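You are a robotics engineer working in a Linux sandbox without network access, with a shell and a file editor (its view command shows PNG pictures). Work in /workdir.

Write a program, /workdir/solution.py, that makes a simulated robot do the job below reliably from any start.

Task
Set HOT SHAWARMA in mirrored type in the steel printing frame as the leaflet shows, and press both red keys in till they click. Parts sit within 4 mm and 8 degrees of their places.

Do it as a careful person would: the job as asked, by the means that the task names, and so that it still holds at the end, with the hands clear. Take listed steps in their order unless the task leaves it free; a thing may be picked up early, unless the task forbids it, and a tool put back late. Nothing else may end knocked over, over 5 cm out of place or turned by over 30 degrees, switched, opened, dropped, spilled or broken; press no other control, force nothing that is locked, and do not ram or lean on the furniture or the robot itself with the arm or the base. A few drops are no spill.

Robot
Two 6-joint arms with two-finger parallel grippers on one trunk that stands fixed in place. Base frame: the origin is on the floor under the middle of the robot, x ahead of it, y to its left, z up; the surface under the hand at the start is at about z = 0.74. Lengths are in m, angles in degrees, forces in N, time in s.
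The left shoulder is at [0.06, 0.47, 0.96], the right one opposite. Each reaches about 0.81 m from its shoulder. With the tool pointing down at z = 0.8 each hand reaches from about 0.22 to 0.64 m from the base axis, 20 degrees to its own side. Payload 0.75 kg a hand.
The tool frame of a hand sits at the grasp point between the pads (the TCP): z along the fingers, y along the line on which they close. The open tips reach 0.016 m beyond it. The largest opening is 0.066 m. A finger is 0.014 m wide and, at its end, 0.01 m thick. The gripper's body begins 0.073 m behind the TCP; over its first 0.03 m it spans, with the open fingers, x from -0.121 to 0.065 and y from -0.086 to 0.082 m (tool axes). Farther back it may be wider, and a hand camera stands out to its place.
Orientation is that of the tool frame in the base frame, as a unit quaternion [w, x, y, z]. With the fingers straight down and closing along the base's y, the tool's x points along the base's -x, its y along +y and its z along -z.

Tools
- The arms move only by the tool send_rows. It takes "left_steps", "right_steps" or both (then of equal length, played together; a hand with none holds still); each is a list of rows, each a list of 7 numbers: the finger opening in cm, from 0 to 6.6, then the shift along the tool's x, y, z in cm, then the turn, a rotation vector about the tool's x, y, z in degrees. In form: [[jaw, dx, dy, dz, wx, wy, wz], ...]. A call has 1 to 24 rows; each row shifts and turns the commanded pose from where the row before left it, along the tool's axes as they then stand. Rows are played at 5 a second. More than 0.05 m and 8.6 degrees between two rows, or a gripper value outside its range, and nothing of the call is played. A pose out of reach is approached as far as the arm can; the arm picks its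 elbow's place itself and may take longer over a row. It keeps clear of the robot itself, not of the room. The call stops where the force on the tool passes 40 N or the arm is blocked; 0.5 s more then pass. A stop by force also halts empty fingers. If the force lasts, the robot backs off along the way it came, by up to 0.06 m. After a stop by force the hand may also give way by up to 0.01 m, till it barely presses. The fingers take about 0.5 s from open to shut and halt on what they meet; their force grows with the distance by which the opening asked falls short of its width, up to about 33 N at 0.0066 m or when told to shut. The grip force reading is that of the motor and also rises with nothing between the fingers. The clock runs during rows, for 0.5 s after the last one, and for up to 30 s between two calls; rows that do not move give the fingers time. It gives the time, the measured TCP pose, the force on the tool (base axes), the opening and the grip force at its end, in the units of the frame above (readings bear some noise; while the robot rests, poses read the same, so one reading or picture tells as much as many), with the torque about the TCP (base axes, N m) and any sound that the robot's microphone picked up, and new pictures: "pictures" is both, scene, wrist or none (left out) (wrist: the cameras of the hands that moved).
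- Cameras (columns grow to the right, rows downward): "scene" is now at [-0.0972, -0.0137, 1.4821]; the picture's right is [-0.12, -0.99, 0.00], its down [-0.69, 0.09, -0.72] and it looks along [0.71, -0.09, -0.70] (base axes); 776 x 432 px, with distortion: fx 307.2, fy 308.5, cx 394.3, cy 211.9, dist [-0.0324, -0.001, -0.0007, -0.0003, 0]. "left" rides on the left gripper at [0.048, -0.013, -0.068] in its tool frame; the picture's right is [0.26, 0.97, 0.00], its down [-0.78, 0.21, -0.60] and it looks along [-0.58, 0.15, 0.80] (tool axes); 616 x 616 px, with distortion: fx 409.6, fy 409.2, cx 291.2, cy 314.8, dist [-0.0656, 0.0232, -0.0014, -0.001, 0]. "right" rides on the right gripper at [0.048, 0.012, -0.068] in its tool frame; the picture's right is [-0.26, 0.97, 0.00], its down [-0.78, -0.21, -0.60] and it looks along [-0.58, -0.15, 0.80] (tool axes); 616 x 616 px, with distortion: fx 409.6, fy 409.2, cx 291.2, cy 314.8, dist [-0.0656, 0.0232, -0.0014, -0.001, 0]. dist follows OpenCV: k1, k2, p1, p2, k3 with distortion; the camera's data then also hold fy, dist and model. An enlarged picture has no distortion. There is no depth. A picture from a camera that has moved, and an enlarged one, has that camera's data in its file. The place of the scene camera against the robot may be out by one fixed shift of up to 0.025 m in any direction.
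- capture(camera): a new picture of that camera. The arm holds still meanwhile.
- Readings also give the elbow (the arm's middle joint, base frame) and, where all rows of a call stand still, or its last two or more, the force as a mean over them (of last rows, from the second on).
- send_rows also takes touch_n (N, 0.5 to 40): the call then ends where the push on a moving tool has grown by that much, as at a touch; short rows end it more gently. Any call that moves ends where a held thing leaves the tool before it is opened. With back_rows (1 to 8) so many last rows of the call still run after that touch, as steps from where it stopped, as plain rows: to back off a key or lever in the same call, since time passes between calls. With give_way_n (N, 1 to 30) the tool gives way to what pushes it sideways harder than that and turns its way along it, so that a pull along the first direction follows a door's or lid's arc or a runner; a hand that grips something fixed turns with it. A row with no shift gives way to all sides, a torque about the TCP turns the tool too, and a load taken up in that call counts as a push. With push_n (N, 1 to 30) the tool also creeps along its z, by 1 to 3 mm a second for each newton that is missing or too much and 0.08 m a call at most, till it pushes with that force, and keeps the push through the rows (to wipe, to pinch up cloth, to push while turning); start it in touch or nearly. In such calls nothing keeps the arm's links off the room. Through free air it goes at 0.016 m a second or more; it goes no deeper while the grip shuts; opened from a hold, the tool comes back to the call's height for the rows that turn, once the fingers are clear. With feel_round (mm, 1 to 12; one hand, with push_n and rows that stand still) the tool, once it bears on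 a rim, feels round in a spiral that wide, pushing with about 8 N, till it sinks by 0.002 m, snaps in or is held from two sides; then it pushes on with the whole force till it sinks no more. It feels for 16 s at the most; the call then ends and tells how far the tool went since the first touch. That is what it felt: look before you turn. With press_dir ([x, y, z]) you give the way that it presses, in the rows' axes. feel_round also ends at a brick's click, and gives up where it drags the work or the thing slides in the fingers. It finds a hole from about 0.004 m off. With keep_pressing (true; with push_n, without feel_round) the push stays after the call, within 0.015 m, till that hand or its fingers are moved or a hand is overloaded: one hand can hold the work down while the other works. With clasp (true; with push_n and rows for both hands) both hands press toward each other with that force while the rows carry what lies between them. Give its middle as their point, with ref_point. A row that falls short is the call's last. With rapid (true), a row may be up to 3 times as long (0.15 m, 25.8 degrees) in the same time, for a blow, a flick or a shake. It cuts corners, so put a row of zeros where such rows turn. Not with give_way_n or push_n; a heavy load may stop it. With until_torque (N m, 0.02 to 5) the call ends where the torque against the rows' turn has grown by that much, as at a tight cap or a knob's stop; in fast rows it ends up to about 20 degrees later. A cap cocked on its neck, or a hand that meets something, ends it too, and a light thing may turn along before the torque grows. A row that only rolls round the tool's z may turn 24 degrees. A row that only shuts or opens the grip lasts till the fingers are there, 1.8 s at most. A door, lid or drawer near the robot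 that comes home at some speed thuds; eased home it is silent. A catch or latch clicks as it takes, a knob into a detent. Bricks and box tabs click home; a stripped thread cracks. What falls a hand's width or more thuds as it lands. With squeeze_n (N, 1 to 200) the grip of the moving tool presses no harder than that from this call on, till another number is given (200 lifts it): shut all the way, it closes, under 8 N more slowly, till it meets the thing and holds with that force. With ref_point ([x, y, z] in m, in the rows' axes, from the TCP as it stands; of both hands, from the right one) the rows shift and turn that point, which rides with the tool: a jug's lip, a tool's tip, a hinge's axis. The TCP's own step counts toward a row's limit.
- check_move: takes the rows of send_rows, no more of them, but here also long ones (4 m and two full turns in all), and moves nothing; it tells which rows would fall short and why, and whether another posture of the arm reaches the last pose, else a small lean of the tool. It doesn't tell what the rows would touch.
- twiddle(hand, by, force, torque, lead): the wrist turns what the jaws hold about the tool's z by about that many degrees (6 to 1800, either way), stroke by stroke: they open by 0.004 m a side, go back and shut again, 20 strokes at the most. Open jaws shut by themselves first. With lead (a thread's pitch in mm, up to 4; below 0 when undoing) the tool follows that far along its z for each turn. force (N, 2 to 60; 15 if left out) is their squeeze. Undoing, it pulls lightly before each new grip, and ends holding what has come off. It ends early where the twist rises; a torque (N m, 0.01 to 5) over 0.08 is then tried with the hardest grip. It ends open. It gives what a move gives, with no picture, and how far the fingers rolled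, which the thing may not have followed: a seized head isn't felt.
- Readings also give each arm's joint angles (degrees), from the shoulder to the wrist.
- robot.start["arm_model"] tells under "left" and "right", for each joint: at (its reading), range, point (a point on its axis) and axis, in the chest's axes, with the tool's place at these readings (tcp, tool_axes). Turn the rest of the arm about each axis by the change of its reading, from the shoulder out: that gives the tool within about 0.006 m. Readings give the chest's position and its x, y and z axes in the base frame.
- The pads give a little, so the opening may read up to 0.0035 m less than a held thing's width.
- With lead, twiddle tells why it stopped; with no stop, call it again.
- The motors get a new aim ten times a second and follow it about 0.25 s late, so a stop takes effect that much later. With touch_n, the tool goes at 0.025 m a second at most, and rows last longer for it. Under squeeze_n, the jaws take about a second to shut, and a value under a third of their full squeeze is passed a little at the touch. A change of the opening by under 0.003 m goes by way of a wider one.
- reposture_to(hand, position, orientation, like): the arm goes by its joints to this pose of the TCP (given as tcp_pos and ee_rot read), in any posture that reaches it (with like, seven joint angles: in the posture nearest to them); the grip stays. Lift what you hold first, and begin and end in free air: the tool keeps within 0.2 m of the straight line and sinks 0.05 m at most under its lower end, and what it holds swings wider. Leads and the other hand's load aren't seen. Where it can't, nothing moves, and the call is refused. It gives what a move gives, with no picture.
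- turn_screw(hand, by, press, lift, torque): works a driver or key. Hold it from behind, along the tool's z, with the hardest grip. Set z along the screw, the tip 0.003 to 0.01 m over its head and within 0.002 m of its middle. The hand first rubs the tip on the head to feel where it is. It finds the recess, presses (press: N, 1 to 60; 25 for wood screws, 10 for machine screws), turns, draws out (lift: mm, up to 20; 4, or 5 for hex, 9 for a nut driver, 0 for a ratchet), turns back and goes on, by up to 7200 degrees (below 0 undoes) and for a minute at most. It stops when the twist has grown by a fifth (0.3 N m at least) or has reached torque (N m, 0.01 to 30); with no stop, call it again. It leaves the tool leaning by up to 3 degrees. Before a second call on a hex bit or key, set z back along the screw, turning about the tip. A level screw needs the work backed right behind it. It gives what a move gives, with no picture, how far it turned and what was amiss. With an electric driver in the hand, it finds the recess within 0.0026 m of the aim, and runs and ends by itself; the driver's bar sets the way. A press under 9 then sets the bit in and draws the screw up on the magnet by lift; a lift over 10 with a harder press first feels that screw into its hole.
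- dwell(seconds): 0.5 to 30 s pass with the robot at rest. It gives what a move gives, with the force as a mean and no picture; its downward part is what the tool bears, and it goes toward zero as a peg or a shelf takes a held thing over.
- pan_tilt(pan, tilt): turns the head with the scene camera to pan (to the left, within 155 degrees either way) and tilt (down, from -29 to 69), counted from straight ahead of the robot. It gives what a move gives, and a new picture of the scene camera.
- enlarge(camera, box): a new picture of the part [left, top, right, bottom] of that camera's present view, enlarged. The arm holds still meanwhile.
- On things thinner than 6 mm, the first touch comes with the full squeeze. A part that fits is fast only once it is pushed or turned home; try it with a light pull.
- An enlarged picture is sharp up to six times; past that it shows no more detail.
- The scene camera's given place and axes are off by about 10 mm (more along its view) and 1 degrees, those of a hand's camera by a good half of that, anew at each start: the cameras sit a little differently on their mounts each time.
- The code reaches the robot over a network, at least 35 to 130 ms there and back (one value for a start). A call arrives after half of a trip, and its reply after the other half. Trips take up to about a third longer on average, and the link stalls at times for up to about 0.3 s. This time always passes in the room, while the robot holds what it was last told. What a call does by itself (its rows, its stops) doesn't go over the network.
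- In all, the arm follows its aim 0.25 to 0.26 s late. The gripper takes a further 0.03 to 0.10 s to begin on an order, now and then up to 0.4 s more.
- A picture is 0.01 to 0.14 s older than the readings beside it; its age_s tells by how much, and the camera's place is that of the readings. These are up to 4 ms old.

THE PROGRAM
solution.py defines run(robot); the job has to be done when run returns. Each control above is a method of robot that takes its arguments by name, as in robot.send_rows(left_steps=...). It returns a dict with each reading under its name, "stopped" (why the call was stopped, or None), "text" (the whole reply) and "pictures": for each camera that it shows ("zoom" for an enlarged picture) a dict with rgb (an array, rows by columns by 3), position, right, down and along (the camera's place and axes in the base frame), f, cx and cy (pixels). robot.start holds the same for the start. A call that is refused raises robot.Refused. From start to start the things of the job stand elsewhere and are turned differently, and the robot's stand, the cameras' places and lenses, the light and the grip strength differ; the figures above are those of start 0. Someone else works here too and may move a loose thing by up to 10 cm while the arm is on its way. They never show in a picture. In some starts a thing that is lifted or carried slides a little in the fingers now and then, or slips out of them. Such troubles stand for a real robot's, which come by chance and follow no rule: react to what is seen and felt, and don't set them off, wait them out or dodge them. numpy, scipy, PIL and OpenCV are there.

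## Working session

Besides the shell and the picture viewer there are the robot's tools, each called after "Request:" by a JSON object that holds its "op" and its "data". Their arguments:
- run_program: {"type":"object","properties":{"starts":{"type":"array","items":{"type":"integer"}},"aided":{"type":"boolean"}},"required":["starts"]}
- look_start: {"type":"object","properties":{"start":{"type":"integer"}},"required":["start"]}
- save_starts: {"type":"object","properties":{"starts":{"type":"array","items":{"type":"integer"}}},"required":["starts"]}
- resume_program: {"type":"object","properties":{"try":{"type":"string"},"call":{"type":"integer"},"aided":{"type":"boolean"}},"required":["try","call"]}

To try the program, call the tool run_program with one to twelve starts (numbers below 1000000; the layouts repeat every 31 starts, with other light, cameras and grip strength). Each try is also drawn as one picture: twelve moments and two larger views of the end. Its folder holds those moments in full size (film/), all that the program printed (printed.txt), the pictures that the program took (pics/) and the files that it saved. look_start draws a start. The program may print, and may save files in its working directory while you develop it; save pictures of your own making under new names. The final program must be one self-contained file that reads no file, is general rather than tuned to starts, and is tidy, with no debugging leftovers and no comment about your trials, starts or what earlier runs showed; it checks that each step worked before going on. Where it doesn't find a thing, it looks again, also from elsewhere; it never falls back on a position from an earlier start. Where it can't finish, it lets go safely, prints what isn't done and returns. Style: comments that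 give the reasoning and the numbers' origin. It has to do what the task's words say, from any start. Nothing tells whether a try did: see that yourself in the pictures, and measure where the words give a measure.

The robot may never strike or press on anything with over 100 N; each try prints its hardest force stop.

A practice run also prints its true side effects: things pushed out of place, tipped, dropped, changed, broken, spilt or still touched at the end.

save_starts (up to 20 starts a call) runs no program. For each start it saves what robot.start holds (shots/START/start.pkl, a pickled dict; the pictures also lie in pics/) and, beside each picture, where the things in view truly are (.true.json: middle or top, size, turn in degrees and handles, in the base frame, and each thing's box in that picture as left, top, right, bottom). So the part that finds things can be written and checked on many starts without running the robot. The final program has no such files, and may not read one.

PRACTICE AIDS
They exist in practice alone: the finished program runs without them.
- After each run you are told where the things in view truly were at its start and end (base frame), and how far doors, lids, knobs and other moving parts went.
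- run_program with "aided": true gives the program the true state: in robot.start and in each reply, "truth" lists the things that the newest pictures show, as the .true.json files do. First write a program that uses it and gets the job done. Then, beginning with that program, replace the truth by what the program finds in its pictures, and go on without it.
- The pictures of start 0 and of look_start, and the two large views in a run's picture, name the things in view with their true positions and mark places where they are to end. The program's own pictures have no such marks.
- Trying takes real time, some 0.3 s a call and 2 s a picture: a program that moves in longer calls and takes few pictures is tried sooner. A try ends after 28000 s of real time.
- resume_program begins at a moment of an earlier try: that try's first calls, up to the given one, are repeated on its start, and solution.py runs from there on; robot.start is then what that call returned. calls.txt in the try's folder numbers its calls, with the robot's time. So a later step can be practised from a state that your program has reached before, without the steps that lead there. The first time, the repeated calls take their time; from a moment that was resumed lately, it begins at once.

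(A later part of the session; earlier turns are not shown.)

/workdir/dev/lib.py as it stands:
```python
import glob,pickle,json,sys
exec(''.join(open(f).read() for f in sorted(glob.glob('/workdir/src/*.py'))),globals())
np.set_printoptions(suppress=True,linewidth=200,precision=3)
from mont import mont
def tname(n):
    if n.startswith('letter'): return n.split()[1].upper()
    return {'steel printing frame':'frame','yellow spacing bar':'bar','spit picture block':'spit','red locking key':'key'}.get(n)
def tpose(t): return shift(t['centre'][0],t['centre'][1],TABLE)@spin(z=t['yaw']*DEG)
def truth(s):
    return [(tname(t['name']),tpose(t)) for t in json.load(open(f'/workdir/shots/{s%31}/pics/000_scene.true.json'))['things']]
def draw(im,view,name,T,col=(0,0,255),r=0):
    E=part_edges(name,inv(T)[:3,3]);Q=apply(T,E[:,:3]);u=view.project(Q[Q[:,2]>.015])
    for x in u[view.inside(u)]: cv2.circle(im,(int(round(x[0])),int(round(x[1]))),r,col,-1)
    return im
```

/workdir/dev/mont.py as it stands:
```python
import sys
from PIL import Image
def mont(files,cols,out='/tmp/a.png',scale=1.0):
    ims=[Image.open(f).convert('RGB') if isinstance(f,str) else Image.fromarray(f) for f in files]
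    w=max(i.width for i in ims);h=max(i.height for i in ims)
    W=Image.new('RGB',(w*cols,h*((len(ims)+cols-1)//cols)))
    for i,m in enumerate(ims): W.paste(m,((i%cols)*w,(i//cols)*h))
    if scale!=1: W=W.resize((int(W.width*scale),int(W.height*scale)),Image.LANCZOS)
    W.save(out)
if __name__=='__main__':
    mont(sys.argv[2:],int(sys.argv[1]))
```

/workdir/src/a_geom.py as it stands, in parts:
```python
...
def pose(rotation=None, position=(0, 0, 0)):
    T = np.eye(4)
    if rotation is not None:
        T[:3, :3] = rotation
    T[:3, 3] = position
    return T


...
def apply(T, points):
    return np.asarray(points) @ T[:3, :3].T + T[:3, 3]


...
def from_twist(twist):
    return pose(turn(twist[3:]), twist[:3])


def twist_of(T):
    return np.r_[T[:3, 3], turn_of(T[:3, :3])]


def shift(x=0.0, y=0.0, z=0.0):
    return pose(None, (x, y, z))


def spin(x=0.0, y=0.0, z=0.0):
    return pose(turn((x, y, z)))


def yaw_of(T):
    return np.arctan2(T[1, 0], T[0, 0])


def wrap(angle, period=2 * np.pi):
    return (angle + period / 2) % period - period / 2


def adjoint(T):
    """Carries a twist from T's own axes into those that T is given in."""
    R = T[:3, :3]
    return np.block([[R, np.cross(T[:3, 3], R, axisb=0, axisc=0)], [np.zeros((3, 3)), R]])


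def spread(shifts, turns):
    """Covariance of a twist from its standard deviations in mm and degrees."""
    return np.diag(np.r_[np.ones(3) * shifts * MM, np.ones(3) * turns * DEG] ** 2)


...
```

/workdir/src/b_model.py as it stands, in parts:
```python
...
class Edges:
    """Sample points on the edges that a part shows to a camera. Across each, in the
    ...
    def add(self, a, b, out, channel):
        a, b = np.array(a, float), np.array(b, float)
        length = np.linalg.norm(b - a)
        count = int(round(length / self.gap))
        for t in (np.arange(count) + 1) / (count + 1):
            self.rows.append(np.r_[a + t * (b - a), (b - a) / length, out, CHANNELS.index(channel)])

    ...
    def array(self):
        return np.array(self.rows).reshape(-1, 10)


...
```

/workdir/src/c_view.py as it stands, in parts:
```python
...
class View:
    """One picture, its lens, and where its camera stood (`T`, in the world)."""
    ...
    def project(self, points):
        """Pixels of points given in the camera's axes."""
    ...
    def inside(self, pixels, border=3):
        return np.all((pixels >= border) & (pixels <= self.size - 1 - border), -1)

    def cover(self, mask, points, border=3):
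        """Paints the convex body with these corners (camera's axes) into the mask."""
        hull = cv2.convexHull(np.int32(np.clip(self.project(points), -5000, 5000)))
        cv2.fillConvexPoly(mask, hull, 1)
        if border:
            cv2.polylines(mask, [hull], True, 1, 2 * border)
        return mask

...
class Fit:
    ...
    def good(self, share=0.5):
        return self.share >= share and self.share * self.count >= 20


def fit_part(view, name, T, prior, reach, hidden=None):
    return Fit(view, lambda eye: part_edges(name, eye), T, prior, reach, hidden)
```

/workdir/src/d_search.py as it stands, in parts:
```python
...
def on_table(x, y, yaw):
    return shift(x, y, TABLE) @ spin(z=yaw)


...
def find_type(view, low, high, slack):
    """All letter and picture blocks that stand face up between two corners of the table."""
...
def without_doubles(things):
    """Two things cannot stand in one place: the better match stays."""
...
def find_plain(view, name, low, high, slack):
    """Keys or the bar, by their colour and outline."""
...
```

View /tmp/a.png

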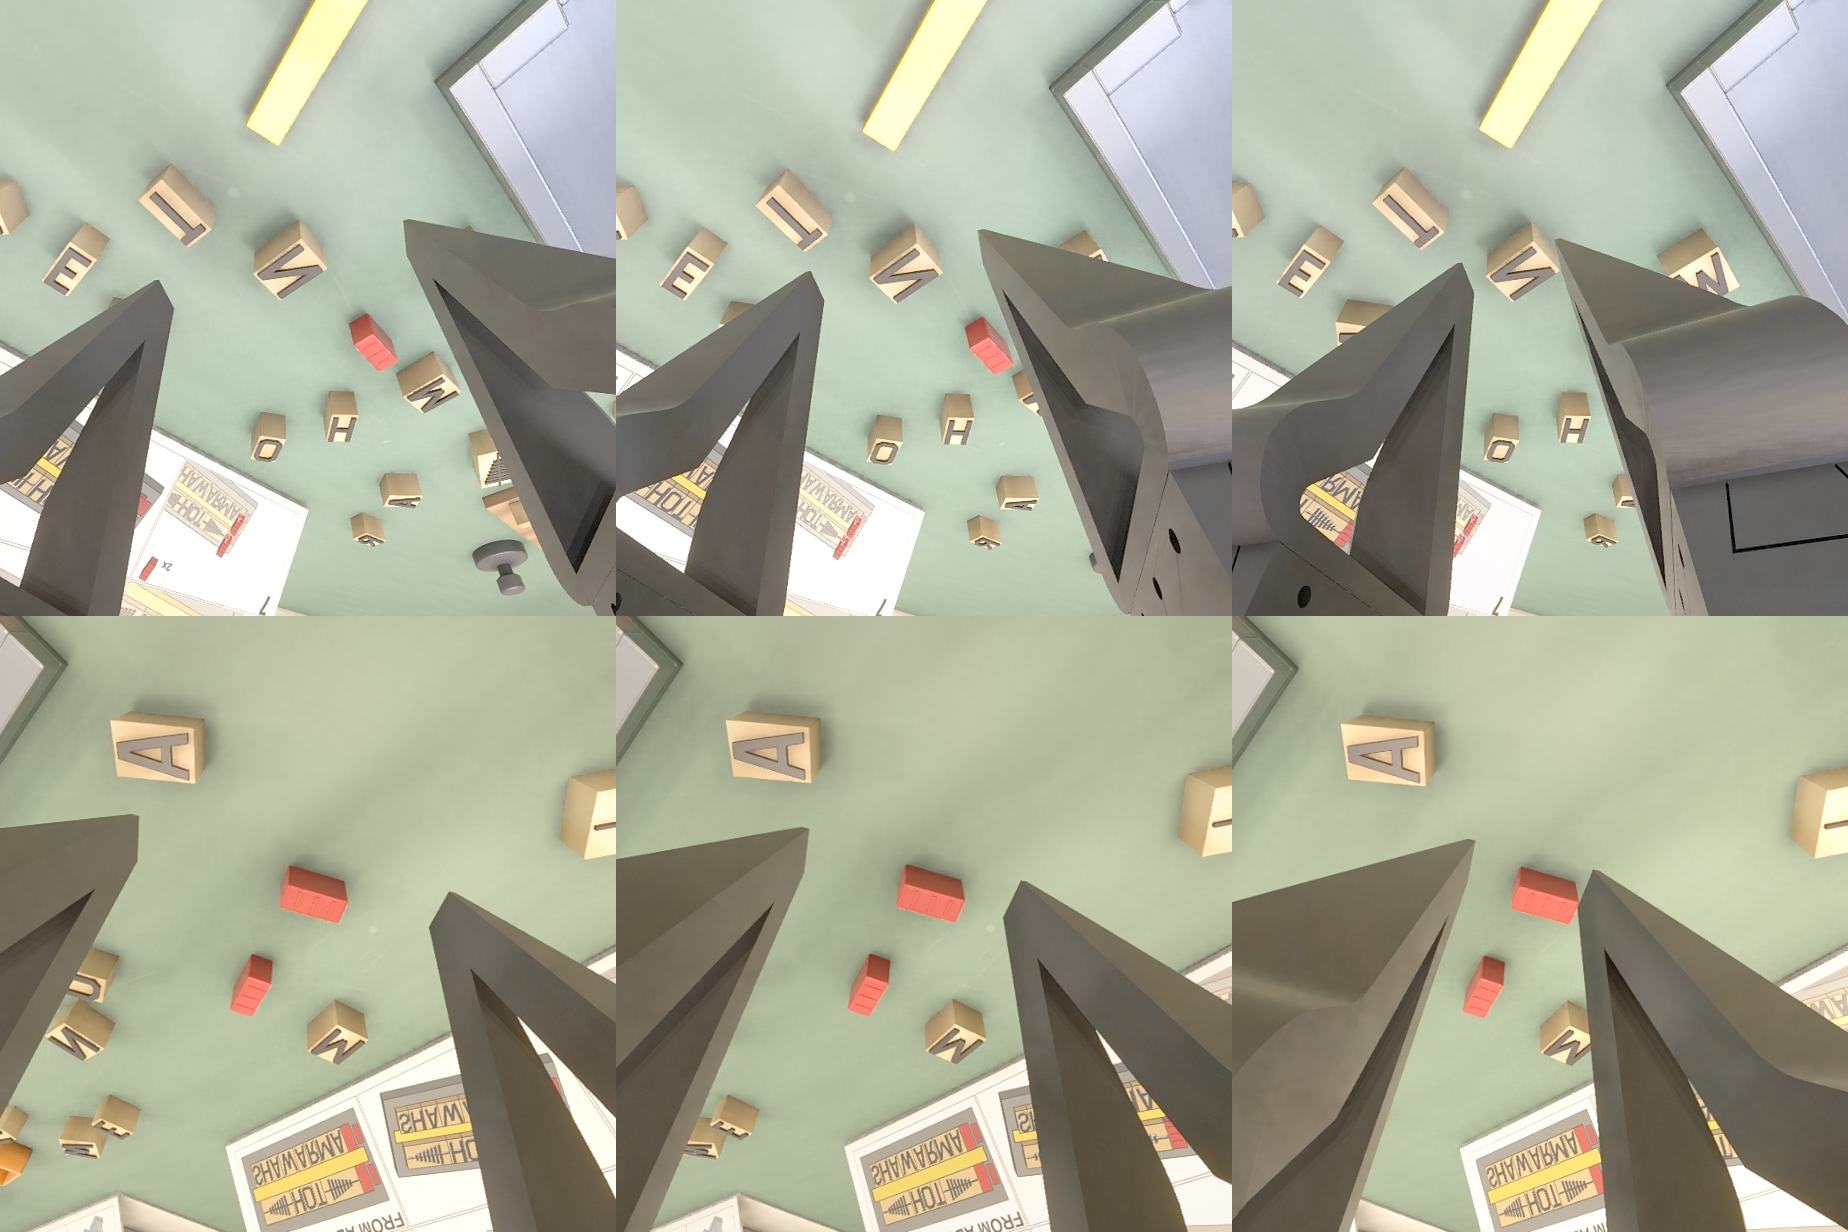

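```bash
cd /workdir/dev; cat > t12.py <<'E'
from lib import *
from scipy.optimize import least_squares
def rd(r,side):
    q=r[side+'_ee_rot'];return pose(Rotation.from_quat([*q[1:],q[0]]).as_matrix(),r[side+'_tcp_pos'])
D=[]
for s in (1,9,11,13):
    for e in pickle.load(open(f'../runs/007_start{s}/log.pkl','rb')):
        if e.get('tag')=='finger':
            v=View(e['pic']);M=inv(rd(e['r'],e['side']))@v.T
            D.append((s,e['side'],e['r'][e['side']+'_width'],v,M))
            if abs(D[-1][2]-.045)<.002: print(s,e['side'],M[:3,3]*1000,M[:3,:3].T.ravel())
def hit(v,M,u,y):
    x=cv2.undistortPoints(np.array([[u]],float),np.array([[v.f[0],0,v.centre[0]],[0,v.f[1],v.centre[1]],[0,0,1]]),v.dist)[0,0]
    d=M[:3,:3]@np.r_[x,1];return (M[:3,3]+d*(y-M[1,3])/d[1])*1000
for i,us in ((0,[(159,281),(173,308),(145,480),(405,221),(408,257),(500,450)]),(1,[(193,272),(207,300),(188,480),(362,230),(366,263),(450,480)])):
    s,side,w,v,M=D[i]
    for k,u in enumerate(us): print(hit(v,M,u,w/2*(-1 if k<3 else 1)))
pickle.dump([(s,side,w,M) for s,side,w,v,M in D],open('fm.pkl','wb'))
ims=[]
for i in (0,1,9,10):
    v=D[i][3]
    ims.append(cv2.resize(np.uint8(255*(v.rgb[180:360,100:500]/255.)**.5),None,fx=2.3,fy=2.3,interpolation=cv2.INTER_CUBIC))
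mont(ims,2)
E
python3 t12.py
```

```text
1 right [ 45.069  12.158 -63.885] [-0.256  0.967 -0.001 -0.774 -0.205 -0.599 -0.579 -0.152  0.801]
1 left [ 47.18  -12.397 -68.307] [ 0.255  0.967 -0.001 -0.776  0.204 -0.597 -0.577  0.153  0.803]
9 right [ 47.477  12.85  -68.019] [-0.257  0.967  0.    -0.776 -0.206 -0.597 -0.577 -0.153  0.802]
9 left [ 47.731 -13.002 -68.318] [ 0.254  0.967 -0.    -0.776  0.204 -0.597 -0.578  0.152  0.802]
11 right [ 47.353  12.438 -67.732] [-0.256  0.967  0.001 -0.776 -0.204 -0.597 -0.577 -0.154  0.802]
11 left [ 47.761 -12.286 -68.091] [ 0.256  0.967 -0.001 -0.776  0.205 -0.597 -0.577  0.153  0.802]
13 right [ 47.102  12.406 -67.507] [-0.256  0.967  0.001 -0.776 -0.205 -0.596 -0.576 -0.153  0.803]
13 left [ 47.93  -12.418 -68.044] [ 0.257  0.966  0.    -0.774  0.206 -0.598 -0.578  0.153  0.801]
[  1.38  -32.95   21.556]
[ -6.994 -32.95   21.382]
[-17.084 -32.95  -21.332]
[-14.076  32.95   53.341]
[-27.914  32.95   54.909]
[-26.515  32.95  -20.249]
[  3.455 -22.5    18.545]
[ -5.127 -22.5    19.023]
[-14.508 -22.5   -24.04 ]
[-36.823  22.5   100.068]
[-62.     22.5   114.095]
[-25.715  22.5   -24.698]
```

View /tmp/a.png

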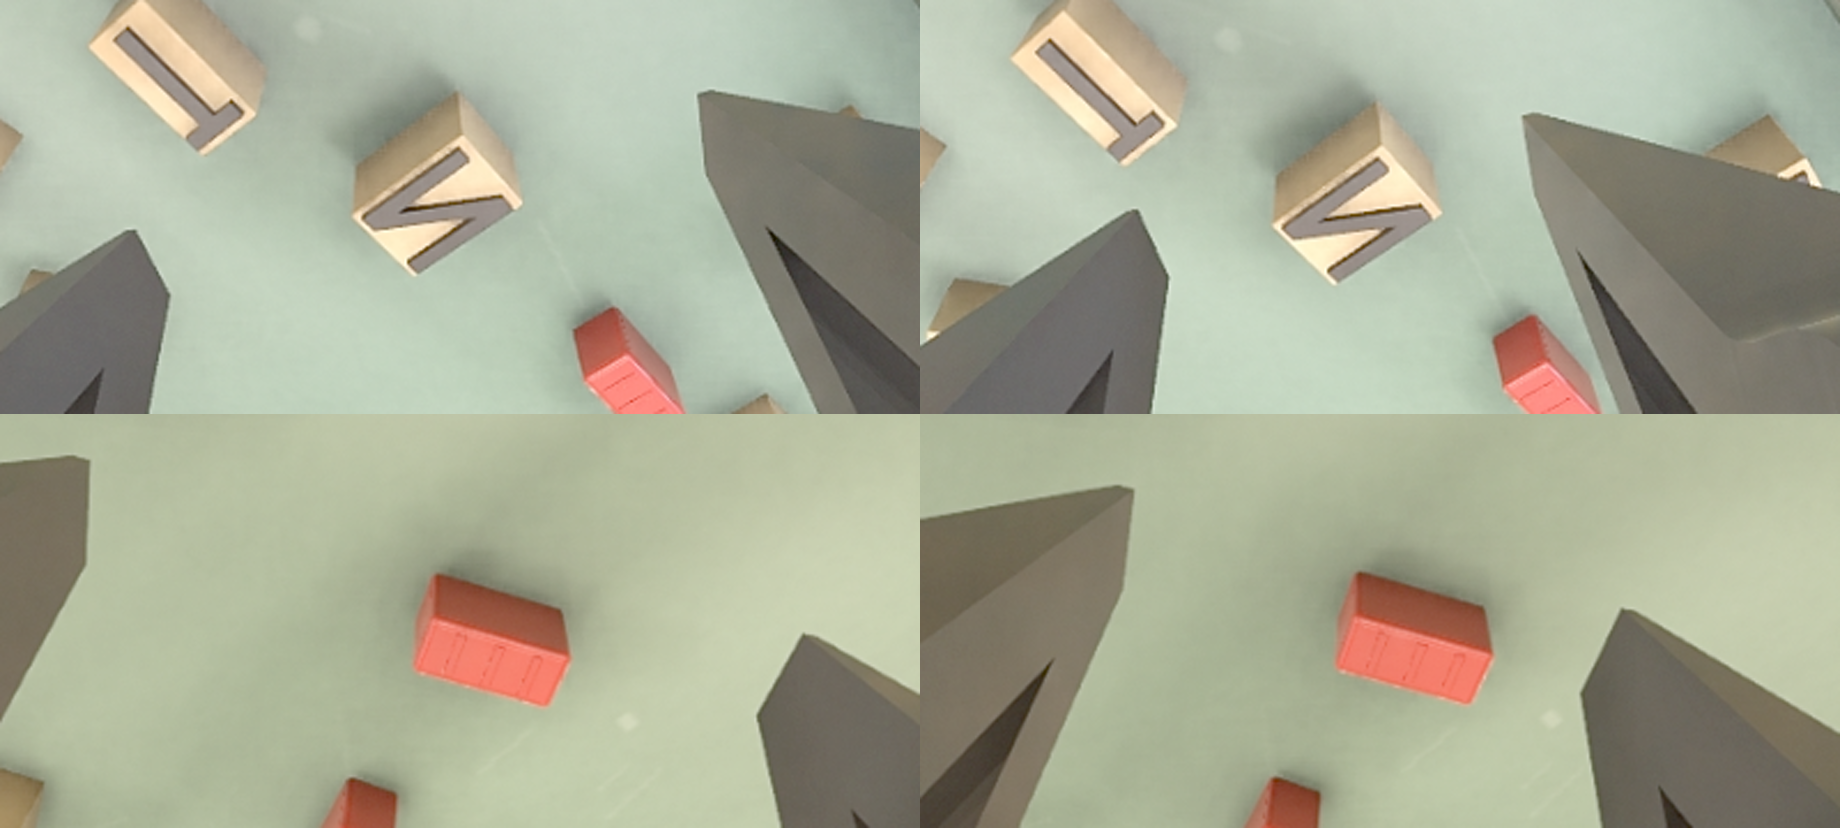

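```bash
cd /workdir/dev; cat > t13.py <<'E'
from lib import *
from scipy.optimize import least_squares
def rd(r,side):
    q=r[side+'_ee_rot'];return pose(Rotation.from_quat([*q[1:],q[0]]).as_matrix(),r[side+'_tcp_pos'])
D=[];cams=[]
for s in (1,9,11,13):
    L=pickle.load(open(f'../runs/007_start{s}/log.pkl','rb'))
    for side in ('right','left'):
        Ms=[inv(rd(e['r'],side))@View(e['pic']).T for e in L if e.get('tag')=='finger' and e['side']==side]
        M=pose(Rotation.from_matrix([m[:3,:3] for m in Ms]).mean().as_matrix(),np.mean([m[:3,3] for m in Ms],0));cams.append(M)
        for e in L:
            if e.get('tag')=='finger' and e['side']==side:
                v=View(e['pic']);g=cv2.GaussianBlur(np.float32(v.rgb).max(2),(0,0),.5)
                g4=cv2.resize(g,None,fx=3,fy=3,interpolation=cv2.INTER_LINEAR)
                tab=np.median(g[v.table]);dark=np.uint8(g4<0.6*tab)
                dark=cv2.morphologyEx(dark,cv2.MORPH_OPEN,np.ones((9,9)))
                n,lab=cv2.connectedComponents(dark);keep=np.isin(lab,[k for k in set(lab[-1])|set(lab[900:,0])|set(lab[700:,-1]) if k])
                pts=np.vstack([c[:,0] for c in cv2.findContours(np.uint8(keep),cv2.RETR_EXTERNAL,cv2.CHAIN_APPROX_NONE)[0]])
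                pts=(pts+.5)/3-.5
                D.append((len(cams)-1,e['r'][side+'_width'],v,pts))
from scipy.spatial import cKDTree
trees=[cKDTree(d[3]) for d in D]
def model(p,w):
    x1,sl,t,d,xa,ya,dy=p
    out=[]
    for s in (-1,1):
        P=np.array([(xa,ya,-4),(x1,t,16),(x1,d,16),(-x1,d,16),(-x1-sl*36,d+dy,-20)]);P[:,1]=s*(P[:,1]+w*500)
        for a,b,n in zip(P,P[1:],(12,2,8,16)):
            out+=[a+(b-a)*k for k in (np.arange(n)+1)/(n+1)]
    return np.array(out)*MM
def res(x,sc):
    r=[]
    for (c,w,v,pts),tr in zip(D,trees):
        M=from_twist(x[7+6*c:13+6*c]*np.r_[[MM]*3,[DEG]*3]*[1,1,1,0,0,0])@cams[c]@from_twist(x[7+6*c:13+6*c]*np.r_[[0]*3,[DEG]*3])
        u=v.project(apply(inv(M),model(x[:7],w)));dd,i=tr.query(u,5)
        n=pts[i[:,4]]-pts[i[:,3]];n=n[:,::-1]*(-1,1)/(np.linalg.norm(n,axis=1,keepdims=True)+1e-9)
        q=pts[i].mean(1);r.append(np.abs(((u-q)*n).sum(1)) if sc<2 else dd[:,0])
    return np.r_[np.concatenate(r),(x[7:].reshape(-1,6)/[6,6,6,.4,.4,.4]).ravel()]
x=np.r_[4,.236,2,0,9,10,0,np.zeros(6*len(cams))]
import scipy.sparse as sp
for sc in (20,5,2,1):
    o=least_squares(res,x,args=(sc,),loss='soft_l1' if sc>4 else 'cauchy',f_scale=sc,diff_step=None,x_scale=1,max_nfev=40,jac='3-point');x=o.x
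    print(x[:7],np.median(np.abs(res(x,sc)[:-48])))
print(x[7:].reshape(-1,6),x[7:].reshape(-1,6).mean(0))
ims=[]
for (c,w,v,pts) in D[::2]:
    M=from_twist(x[7+6*c:13+6*c]*np.r_[[MM]*3,[0]*3])@cams[c]@from_twist(x[7+6*c:13+6*c]*np.r_[[0]*3,[DEG]*3])
    im=np.uint8(255*(v.rgb/255.)**.5)
    for u in v.project(apply(inv(M),model(x[:7],w))): cv2.circle(im,(int(u[0]+.5),int(u[1]+.5)),1,(255,0,0),-1)
    ims.append(im[150:470,50:560])
mont(ims,3)
E
time python3 t13.py
```

```text
[ 4.954  0.267  1.989  0.532 10.576  7.04   2.251] 0.382659825749092
[ 4.978  0.273  1.896  0.474 10.409  7.446  2.379] 0.35907064736668465
[ 4.972  0.293  1.782  0.353 10.135  7.753  2.599] 0.3045804445958848
[ 4.994  0.294  1.749  0.323 10.003  8.098  2.626] 0.2679348616157854
[[  7.346   3.195 -16.674   0.628   0.644   0.34 ]
 [  2.271   1.109  -2.381  -0.064   0.035  -0.033]
 [ -8.33   -6.125   2.451  -0.346  -0.136   0.395]
 [ -6.285   1.084   6.944  -0.197  -0.218  -0.345]
 [  1.054   4.163   3.17    0.92    1.27   -0.335]
 [ -2.357   7.515   2.406  -0.461   0.817  -0.397]
 [  4.35    1.333 -13.884  -0.091   0.386   0.465]
 [ -1.951   3.522  -1.013   0.001   0.24   -0.6  ]] [-0.488  1.975 -2.373  0.049  0.38  -0.064]
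real	5m28.417s
user	5m39.096s
sys	0m0.852s
```

View /tmp/a.png

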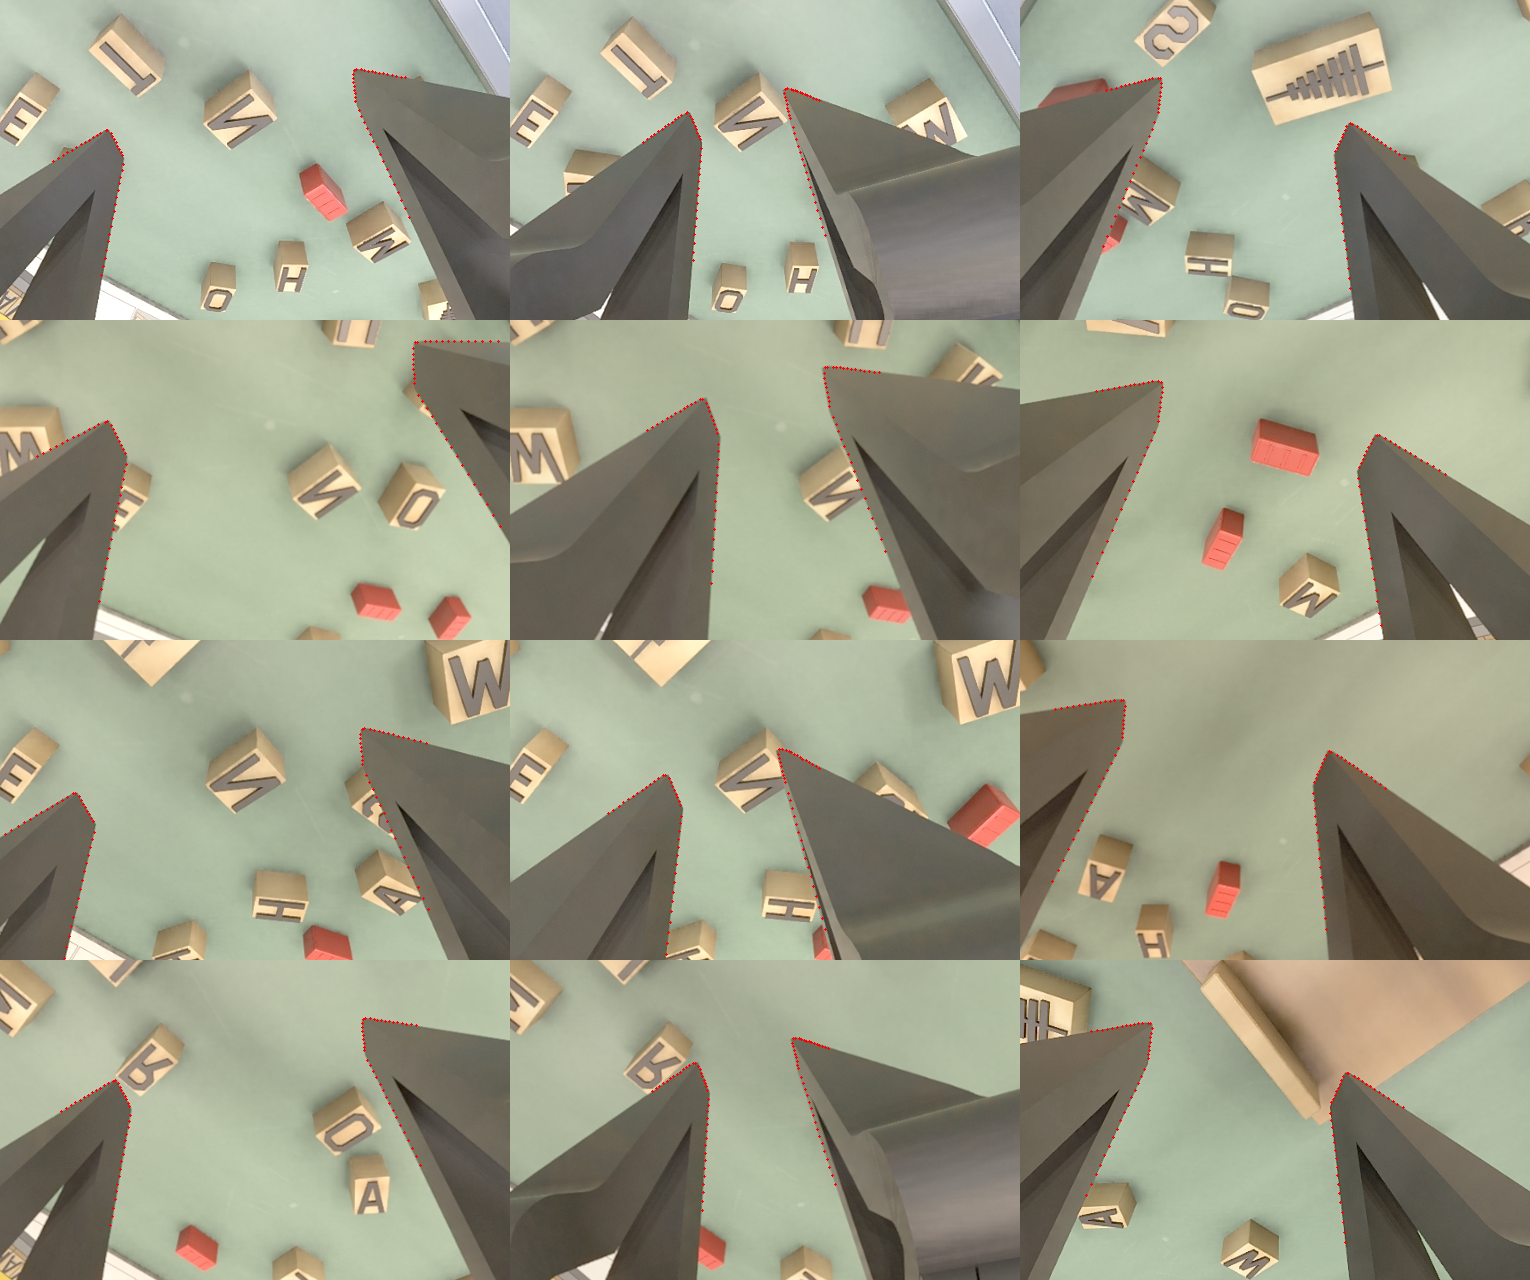

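```bash
cd /workdir; cat >> src/b_model.py <<'E'


# A finger tapers to an edge 10 mm wide and 1.4 mm thick, 16 mm beyond the TCP.
TIP = 16 * MM


def finger_outline(side, opening, back):
    """A finger's outline as the hand's camera sees it, to `back` behind the tip (tool's axes)."""
    tip = np.array([(5, 1.75, 16), (5, 0.3, 16), (-5, 0.3, 16)]) * MM
    points = np.vstack([tip[0] + back * np.array([0.25, 0.32, -1]), tip, tip[2] + back * np.array([-0.294, 0.073, -1])])
    return (points + (0, opening / 2, 0)) * (1, side, 1)


def finger_edges(opening):
    edges = Edges(1.2 * MM)
    for side in (-1, 1):
        a, b, c, d, e = finger_outline(side, opening, 20 * MM)
        for p, q, inward in ((a, b, (-1, -side, -0.5)), (c, d, (0, side, -1)), (d, e, (1, side, 0))):
            edges.add(p, q, inward, "bright")
    return edges.array()
E
cd dev; cat > t14.py <<'E'
from lib import *
import time
def rd(r,side):
    q=r[side+'_ee_rot'];return pose(Rotation.from_quat([*q[1:],q[0]]).as_matrix(),r[side+'_tcp_pos'])
off={(1,'right'):(7.3,3.2,-16.7),(1,'left'):(2.3,1.1,-2.4),(9,'right'):(-8.3,-6.1,2.5),(9,'left'):(-6.3,1.1,6.9),(11,'right'):(1,4.2,3.2),(11,'left'):(-2.4,7.5,2.4),(13,'right'):(4.3,1.3,-13.9),(13,'left'):(-2,3.5,-1)}
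from scipy.spatial import cKDTree
for s in (1,9,11,13):
    L=[e for e in pickle.load(open(f'../runs/007_start{s}/log.pkl','rb')) if 'tag' in e]
    tr=truth(s);sl=spread([0,0,3],[.5,.5,0]);F=[]
    for e in L:
        if e['tag'] in('s3','s4'):
            v=View(e['pic']);lo,hi=(.18,-.45),(.72,.38);F+=find_type(v,lo,hi,sl)+find_plain(v,'key',lo,hi,sl)
    F=without_doubles(F)
    A=[];B=[]
    for f in F:
        c=[t for t in tr if t[0]==f.name and np.linalg.norm(t[1][:2,3]-f.at[:2])<.04]
        if len(c)==1: A.append(f.at[:2]);B.append(c[0][1][:2,3])
    H=cv2.findHomography(np.array(A),np.array(B))[0]
    W=[[n,T,1] for n,T in tr]
    for f in F:
        p=H@np.r_[f.at[:2],1];p=p[:2]/p[2]
        if all(np.linalg.norm(T[:2,3]-p)>.015 for n,T in tr): W.append([f.name,on_table(*p,yaw_of(f.T)-DEG),0])
    out=[];ims=[]
    for e in L:
        if e['tag'] not in('cal','finger','S'): continue
        side=e['side'];v=View(e['pic']);tool=rd(e['r'],side);M=shift(*np.array(off[s,side])*MM)@inv(tool)@v.T;w=e['r'][side+'_width']
        ff=Fit(v,lambda eye:finger_edges(w),inv(M),spread(2,.4),12)
        for sd in(-1,1): v.cover(v.hidden,apply(ff.T,finger_outline(sd,w,.07)),4)
        v.T=tool@inv(ff.T)
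        c=v.T[:3,3]
        found=find_type(v,c[:2]-.2,c[:2]+.2,spread([0,0,10],[4,4,0]))
        # hypothesis from each find, scored by fits
        best=None
        for f in sorted(found,key=lambda f:-f.score)[:4]:
            for n,T,_ in W:
                if n==f.name and np.linalg.norm(T[:2,3]-f.at[:2])<.05:
                    if abs(wrap(yaw_of(T)-yaw_of(f.T)))>2: T=T@spin(z=np.pi)
                    C=T@inv(f.T)@v.T
                    P=spread(3,1.5)
                    for it,reach in enumerate((20,10,5)):
                        Hs=np.linalg.inv(spread(10,3));g=np.zeros(6);fits=[]
                        for k,(n2,T2,_) in enumerate(W):
                            X=inv(C)@T2;u=v.project(X[:3,3])
                            if X[2,3]<.03 or X[2,3]>.33 or (not v.inside(u,-20) and n2 not in('frame','bar')): continue
                            ft=fit_part(v,n2,X,spread(3,2),reach*min(1,.15/X[2,3]+.2))
                            if ft.good(.5 if n2!='frame' else .35):
                                Wt=np.linalg.inv(np.linalg.inv(ft.weight+np.eye(6)*1e-3)+spread([.5,.5,.1],[.1,.1,1]))
                                J=-adjoint(inv(X));r=twist_of(inv(X)@ft.T);Hs+=J.T@Wt@J;g+=J.T@Wt@r;fits.append((k,ft.T,ft.weight,ft.pull,ft.share))
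                        C=C@from_twist(np.linalg.solve(Hs,g))
                    sc=sum(f[4] for f in fits)
                    if best is None or sc>best[0]: best=(sc,C,fits)
            if best and best[0]>3: break
        if best is None: print(s,side,'none');continue
        sc,C,fits=best;d=twist_of(inv(v.T)@C)
        print(s,side,e['tag'],'fing %.2f'%ff.share,len(fits),' '.join('%s%.2f'%(W[f[0]][0],f[4]) for f in fits))
        out.append(dict(side=side,tag=e['tag'],r=e['r'],given=View(e['pic']).T,C=C,fits=fits,finger=(ff.T,ff.weight,ff.pull),cmd=pose(e['R'],e['p'])))
        im=v.rgb.copy();im[v.hidden>0]//=2
        for f in fits: draw(im,v,W[f[0]][0],f[1],r=1)
        ims.append(im)
    pickle.dump((W,out),open(f'cal{s}.pkl','wb'));mont(ims[:6],3,out=f'/tmp/c{s}.png')
E
time python3 t14.py | cut -c1-170 | awk 'NR%3==0'
```

```text
1 right cal fing 0.88 8 frame0.78 spit0.81 S0.79 W0.88 M0.79 A0.69 key1.00 key1.00
1 right cal fing 0.91 6 frame0.73 H0.87 W0.95 key0.88 key0.94 N0.85
1 right cal fing 0.95 12 frame0.98 bar1.00 H0.98 O0.89 T0.94 W0.95 A0.92 M0.93 key0.94 key1.00 N0.92 E0.90
1 right cal fing 0.99 8 bar0.68 H0.85 O0.97 T0.87 H0.86 A0.91 N0.79 E0.96
1 right finger fing 1.00 12 frame0.87 bar0.94 H0.97 O0.82 T0.97 H0.90 W1.00 A1.00 M0.87 key1.00 N0.93 E0.95
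1 left cal fing 1.00 3 frame0.88 spit0.90 A0.79
1 left cal fing 0.99 10 frame0.97 bar1.00 T0.88 S1.00 W0.93 A0.86 M0.91 key0.96 key1.00 N0.79
1 left cal fing 0.93 8 frame0.85 bar0.99 H0.64 T0.85 W0.97 key1.00 N0.77 E0.71
1 left cal fing 0.99 12 frame0.55 bar1.00 spit1.00 O0.86 S0.99 H0.84 A0.93 W1.00 M0.83 key0.96 key0.96 N0.79
1 left S fing 0.00 1 S0.98
1 left finger fing 1.00 8 frame0.84 spit0.99 O0.87 S0.96 H0.81 A0.93 R0.86 key0.92
9 right none
9 right cal fing 0.93 8 frame0.73 O0.96 spit0.57 S0.71 A0.58 R0.96 A0.90 key1.00
9 right cal fing 0.97 8 frame0.73 O0.85 R0.86 M0.58 A1.00 key1.00 key0.90 N0.85
9 right cal fing 1.00 2 W0.76 E0.90
9 right finger fing 1.00 8 bar1.00 H0.84 O0.88 H0.88 W0.93 M0.64 key0.65 N0.83
9 left none
9 left cal fing 0.99 9 frame1.00 H0.78 O0.78 H0.69 W0.58 R0.75 A1.00 E0.67 N0.86
9 left cal fing 1.00 4 spit0.67 M0.73 key1.00 key0.93
9 left cal fing 1.00 7 spit0.88 M0.82 A0.90 key0.89 key0.95 E0.74 N0.65
9 left S fing 0.00 1 S1.00
9 left finger fing 1.00 5 spit0.92 M0.73 A0.91 key0.97 key1.00
11 right cal fing 0.93 6 frame0.74 A0.82 W0.96 R0.91 A0.91 key0.96
11 right cal fing 0.26 8 frame0.81 spit0.61 S0.86 A0.93 W0.94 M0.63 A0.87 key1.00
11 right cal fing 0.97 6 H0.79 H0.69 A1.00 N0.90 key0.98 E0.91
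11 right cal fing 0.30 10 frame0.99 H0.70 S0.96 H0.78 A0.90 W0.84 A0.81 key1.00 N0.98 key0.88
11 right finger fing 0.60 10 spit0.90 H0.76 S0.67 H0.70 A0.85 W0.92 A0.89 N0.87 key1.00 E0.94
11 left cal fing 0.99 8 frame0.81 spit0.62 S0.75 A0.70 W0.86 A0.83 key0.84 N0.88
11 left cal fing 0.98 7 frame0.76 spit0.60 A1.00 M0.56 A0.97 key0.96 key0.87
11 left none
11 left none
11 left cal fing 0.99 9 spit0.75 H0.85 S0.81 H0.88 A0.92 key0.94 N0.61 key0.97 E0.55
11 left finger fing 1.00 6 H0.80 O0.85 H0.67 A1.00 A0.99 key0.93
13 right cal fing 0.99 6 frame0.62 bar0.93 H0.94 R0.91 N0.83 key1.00
13 right none
13 right cal fing 0.97 9 frame1.00 bar1.00 H0.81 O0.96 H0.87 A1.00 R0.72 N0.72 key0.84
13 right cal fing 1.00 9 spit1.00 H0.98 O0.81 H1.00 A0.88 R0.92 M0.67 N0.94 key0.81
13 right finger fing 1.00 9 H0.99 O0.90 A0.96 W0.73 R0.94 M0.83 key0.50 N1.00 key0.81
13 left none
13 left cal fing 1.00 5 frame0.85 spit0.64 spit0.75 H0.81 A0.86
13 left cal fing 1.00 6 frame0.56 spit0.92 O0.88 spit0.78 H0.88 A0.89
13 left cal fing 1.00 6 frame0.77 spit0.77 O0.80 H0.92 A0.73 R0.69
13 left cal fing 1.00 1 spit0.72
13 left finger fing 1.00 3 spit0.90 spit1.00 W0.87
real	5m29.084s
user	6m27.098s
sys	0m1.709s
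```

View /tmp/c9.png

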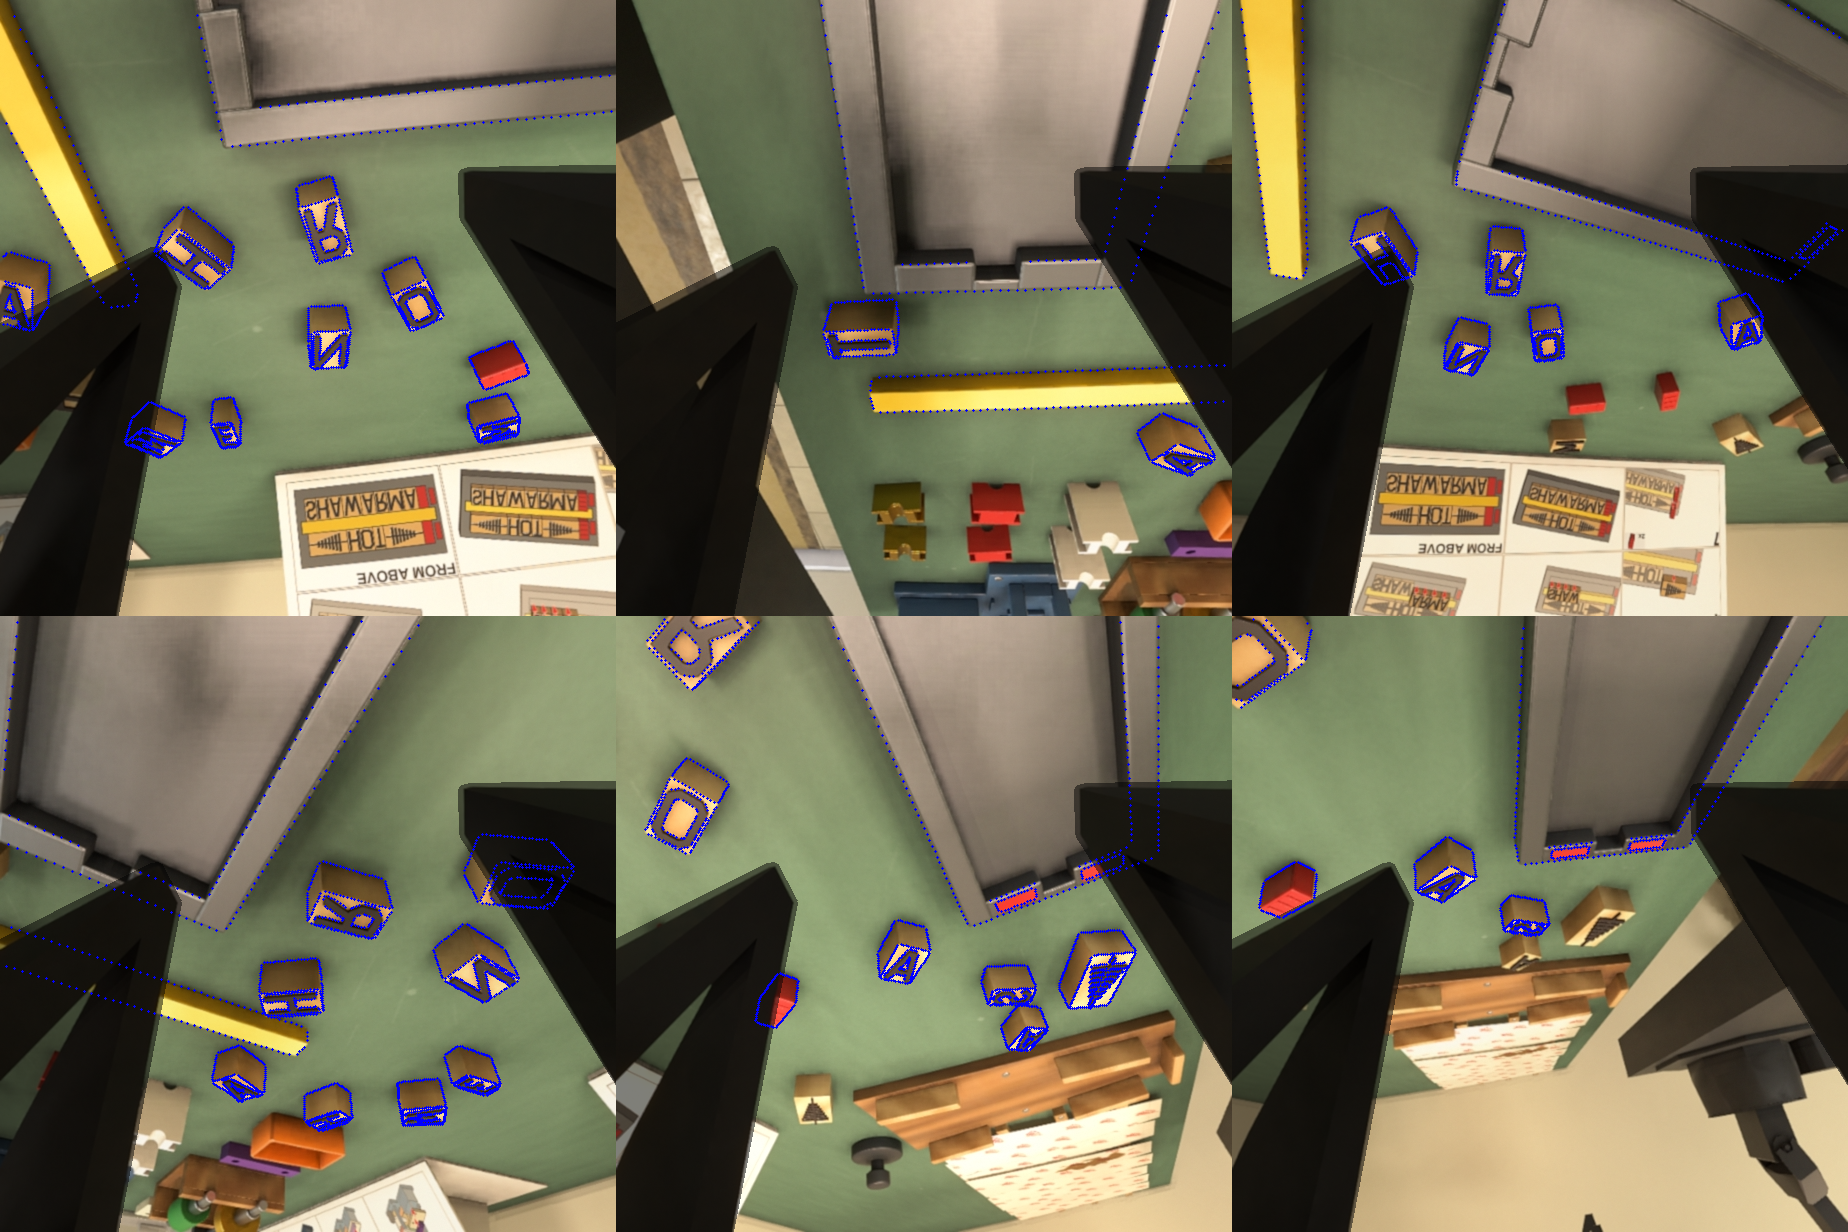

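```bash
cd /workdir/dev; cat > t15.py <<'E'
from lib import *
from scipy.linalg import sqrtm
for s in (1,9,11,13):
    W,out=pickle.load(open(f'cal{s}.pkl','rb'));out=[o for o in out if len(o['fits'])>=4]
    Ts=[w[1].copy() for w in W];nl=len(W);n=3*nl+6*len(out);E=np.eye(6)[:,[0,1,5]]
    for it in range(8):
        H=np.zeros((n,n));g=np.zeros(n);chi=[];dep=[]
        for k,w in enumerate(W):
            P=np.diag(1/(np.array([.4*MM,.4*MM,.4*DEG])*(1 if w[2] else 10))**2);r=twist_of(inv(Ts[k])@w[1])[[0,1,5]]
            H[3*k:3*k+3,3*k:3*k+3]+=P;g[3*k:3*k+3]+=P@r
        for i,o in enumerate(out):
            for k,T,Wt,pull,sh in o['fits']:
                X=inv(o['C'])@Ts[k];r=twist_of(inv(X)@T);J=np.zeros((6,n));J[:,3*k:3*k+3]=E;J[:,3*nl+6*i:3*nl+6*i+6]=-adjoint(inv(X))
                r=r+np.linalg.solve(Wt+np.linalg.inv(spread(30,30)),pull)
                c=r@Wt@r;wt=1/(1+c/10);H+=wt*J.T@Wt@J;g+=wt*J.T@Wt@r;chi.append(c)
                if W[k][0] in TYPE and X[2,3]<.17 and sh>.85: dep.append(np.linalg.norm(T[:3,3])/np.linalg.norm(X[:3,3]))
        d=np.linalg.solve(H,g)
        for k in range(nl): Ts[k]=Ts[k]@from_twist(E@d[3*k:3*k+3])
        for i,o in enumerate(out): o['C']=o['C']@from_twist(d[3*nl+6*i:3*nl+6*i+6])
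    Cv=np.linalg.inv(H)
    for i,o in enumerate(out): o['cov']=Cv[3*nl+6*i:3*nl+6*i+6,3*nl+6*i:3*nl+6*i+6]
    print(s,'chi',np.percentile(chi,(25,50,75,90)),'depth ratio',np.percentile(dep,(10,50,90)),'lm',np.array([twist_of(inv(w[1])@T)[[0,1,5]]/[MM,MM,DEG] for w,T in zip(W,Ts) if w[2]]).std(0))
    print(np.median([np.sqrt(np.diag(o['cov']))/np.r_[[MM]*3,[DEG]*3] for o in out],0))
    pickle.dump((Ts,out),open(f'ba{s}.pkl','wb'))
E
python3 t15.py; python3 -c "
import pickle
s=pickle.load(open('/workdir/runs/007_start1/start.pkl','rb'));print(s['arm_model']);print(s['truth'][:2]); print({k:v for k,v in s.items() if 'chest' in k})"
```

```text
1 chi [ 0.828  1.911 10.591 53.752] depth ratio [0.997 1.    1.004] lm [0.473 0.735 0.196]
[0.326 0.31  0.188 0.069 0.071 0.048]
9 chi [ 1.109  2.233  8.969 38.896] depth ratio [0.998 0.999 1.005] lm [0.668 0.592 0.213]
[0.357 0.289 0.166 0.07  0.084 0.056]
11 chi [ 1.03   1.895  5.407 47.326] depth ratio [0.997 1.001 1.006] lm [0.505 0.77  0.295]
[0.332 0.287 0.176 0.067 0.073 0.047]
13 chi [ 0.835  1.565  4.245 30.595] depth ratio [0.996 1.    1.003] lm [0.378 0.43  0.179]
[0.39  0.328 0.207 0.089 0.082 0.053]
{'left': {'at': [40.02, 6.28, 0.0, 93.79, 0.03, 81.09, 39.97], 'range': [[-175.0, 175.0], [-104.0, 70.0], [0.0, 0.0], [2.0, 178.0], [-175.0, 175.0], [-105.0, 126.0], [-175.0, 175.0]], 'point': [[0.06, 0.47, -0.0481], [0.06, 0.47, 0.0], [0.06, 0.47, 0.0], [0.1305, 0.4108, 0.2917], [0.2813, 0.2842, 0.2567], [0.3567, 0.2209, 0.2392], [0.355, 0.2222, 0.1345]], 'axis': [[0.0, 0.0, -1.0], [0.6431, 0.7658, 0.0], [0.0, 0.0, 0.0], [0.6431, 0.7658, 0.0], [-0.754, 0.6332, 0.1749], [0.643, 0.7659, -0.0005], [0.0158, -0.0126, 0.9998]], 'slides': [False, False, False, False, False, False, False], 'tcp': [0.3536, 0.2234, 0.0395], 'tool_axes':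 [[-0.9999, 0.0, 0.015], [0.0001, 0.9999, 0.0126], [-0.015, 0.0126, -0.9998]]}, 'right': {'at': [53.53, 23.79, 0.0, 67.51, 0.03, 90.0, 53.27], 'range': [[-175.0, 175.0], [-104.0, 70.0], [0.0, 0.0], [2.0, 178.0], [-175.0, 175.0], [-105.0, 126.0], [-175.0, 175.0]], 'point': [[0.06, -0.47, -0.048], [0.06, -0.47, 0.0], [0.06, -0.47, 0.0], [0.1643, -0.3289, 0.2505], [0.2832, -0.1681, 0.2459], [0.3426, -0.0877, 0.2437], [0.3411, -0.0895, 0.1389]], 'axis': [[0.0, 0.0, 1.0], [-0.8042, 0.5944, 0.0], [0.0, 0.0, 0.0], [-0.8042, 0.5944, 0.0], [0.5942, 0.804, -0.0227], [-0.8042, 0.5944, 0.0005], [-0.0139, -0.0179, -0.9997]], 'slides': [False, False, False, False, False, False, False], 'tcp': [0.3399, -0.0912, 0.044], 'tool_axes': [[-0.9999, -0.0036, 0.0132], [-0.0039, 0.9998, -0.0179], [-0.0131, -0.0179, -0.9998]]}}
[{'name': 'steel printing frame', 'centre': [0.324, -0.026, 0.749], 'size': [0.206, 0.106, 0.018], 'yaw': -89.0, 'tilt': 0, 'foot_top_z': [0.74, 0.758]}, {'name': 'yellow spacing bar', 'centre': [0.352, -0.187, 0.746], 'size': [0.193, 0.016, 0.012], 'yaw': 15.0, 'tilt': 0, 'foot_top_z': [0.74, 0.752]}]
{'chest position': [-0.0, 0.0001, 0.96], 'chest axes': [[1.0, 0.0, 0.0], [0.0, 1.0, 0.0], [0.0, 0.0, 1.0]]}
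```

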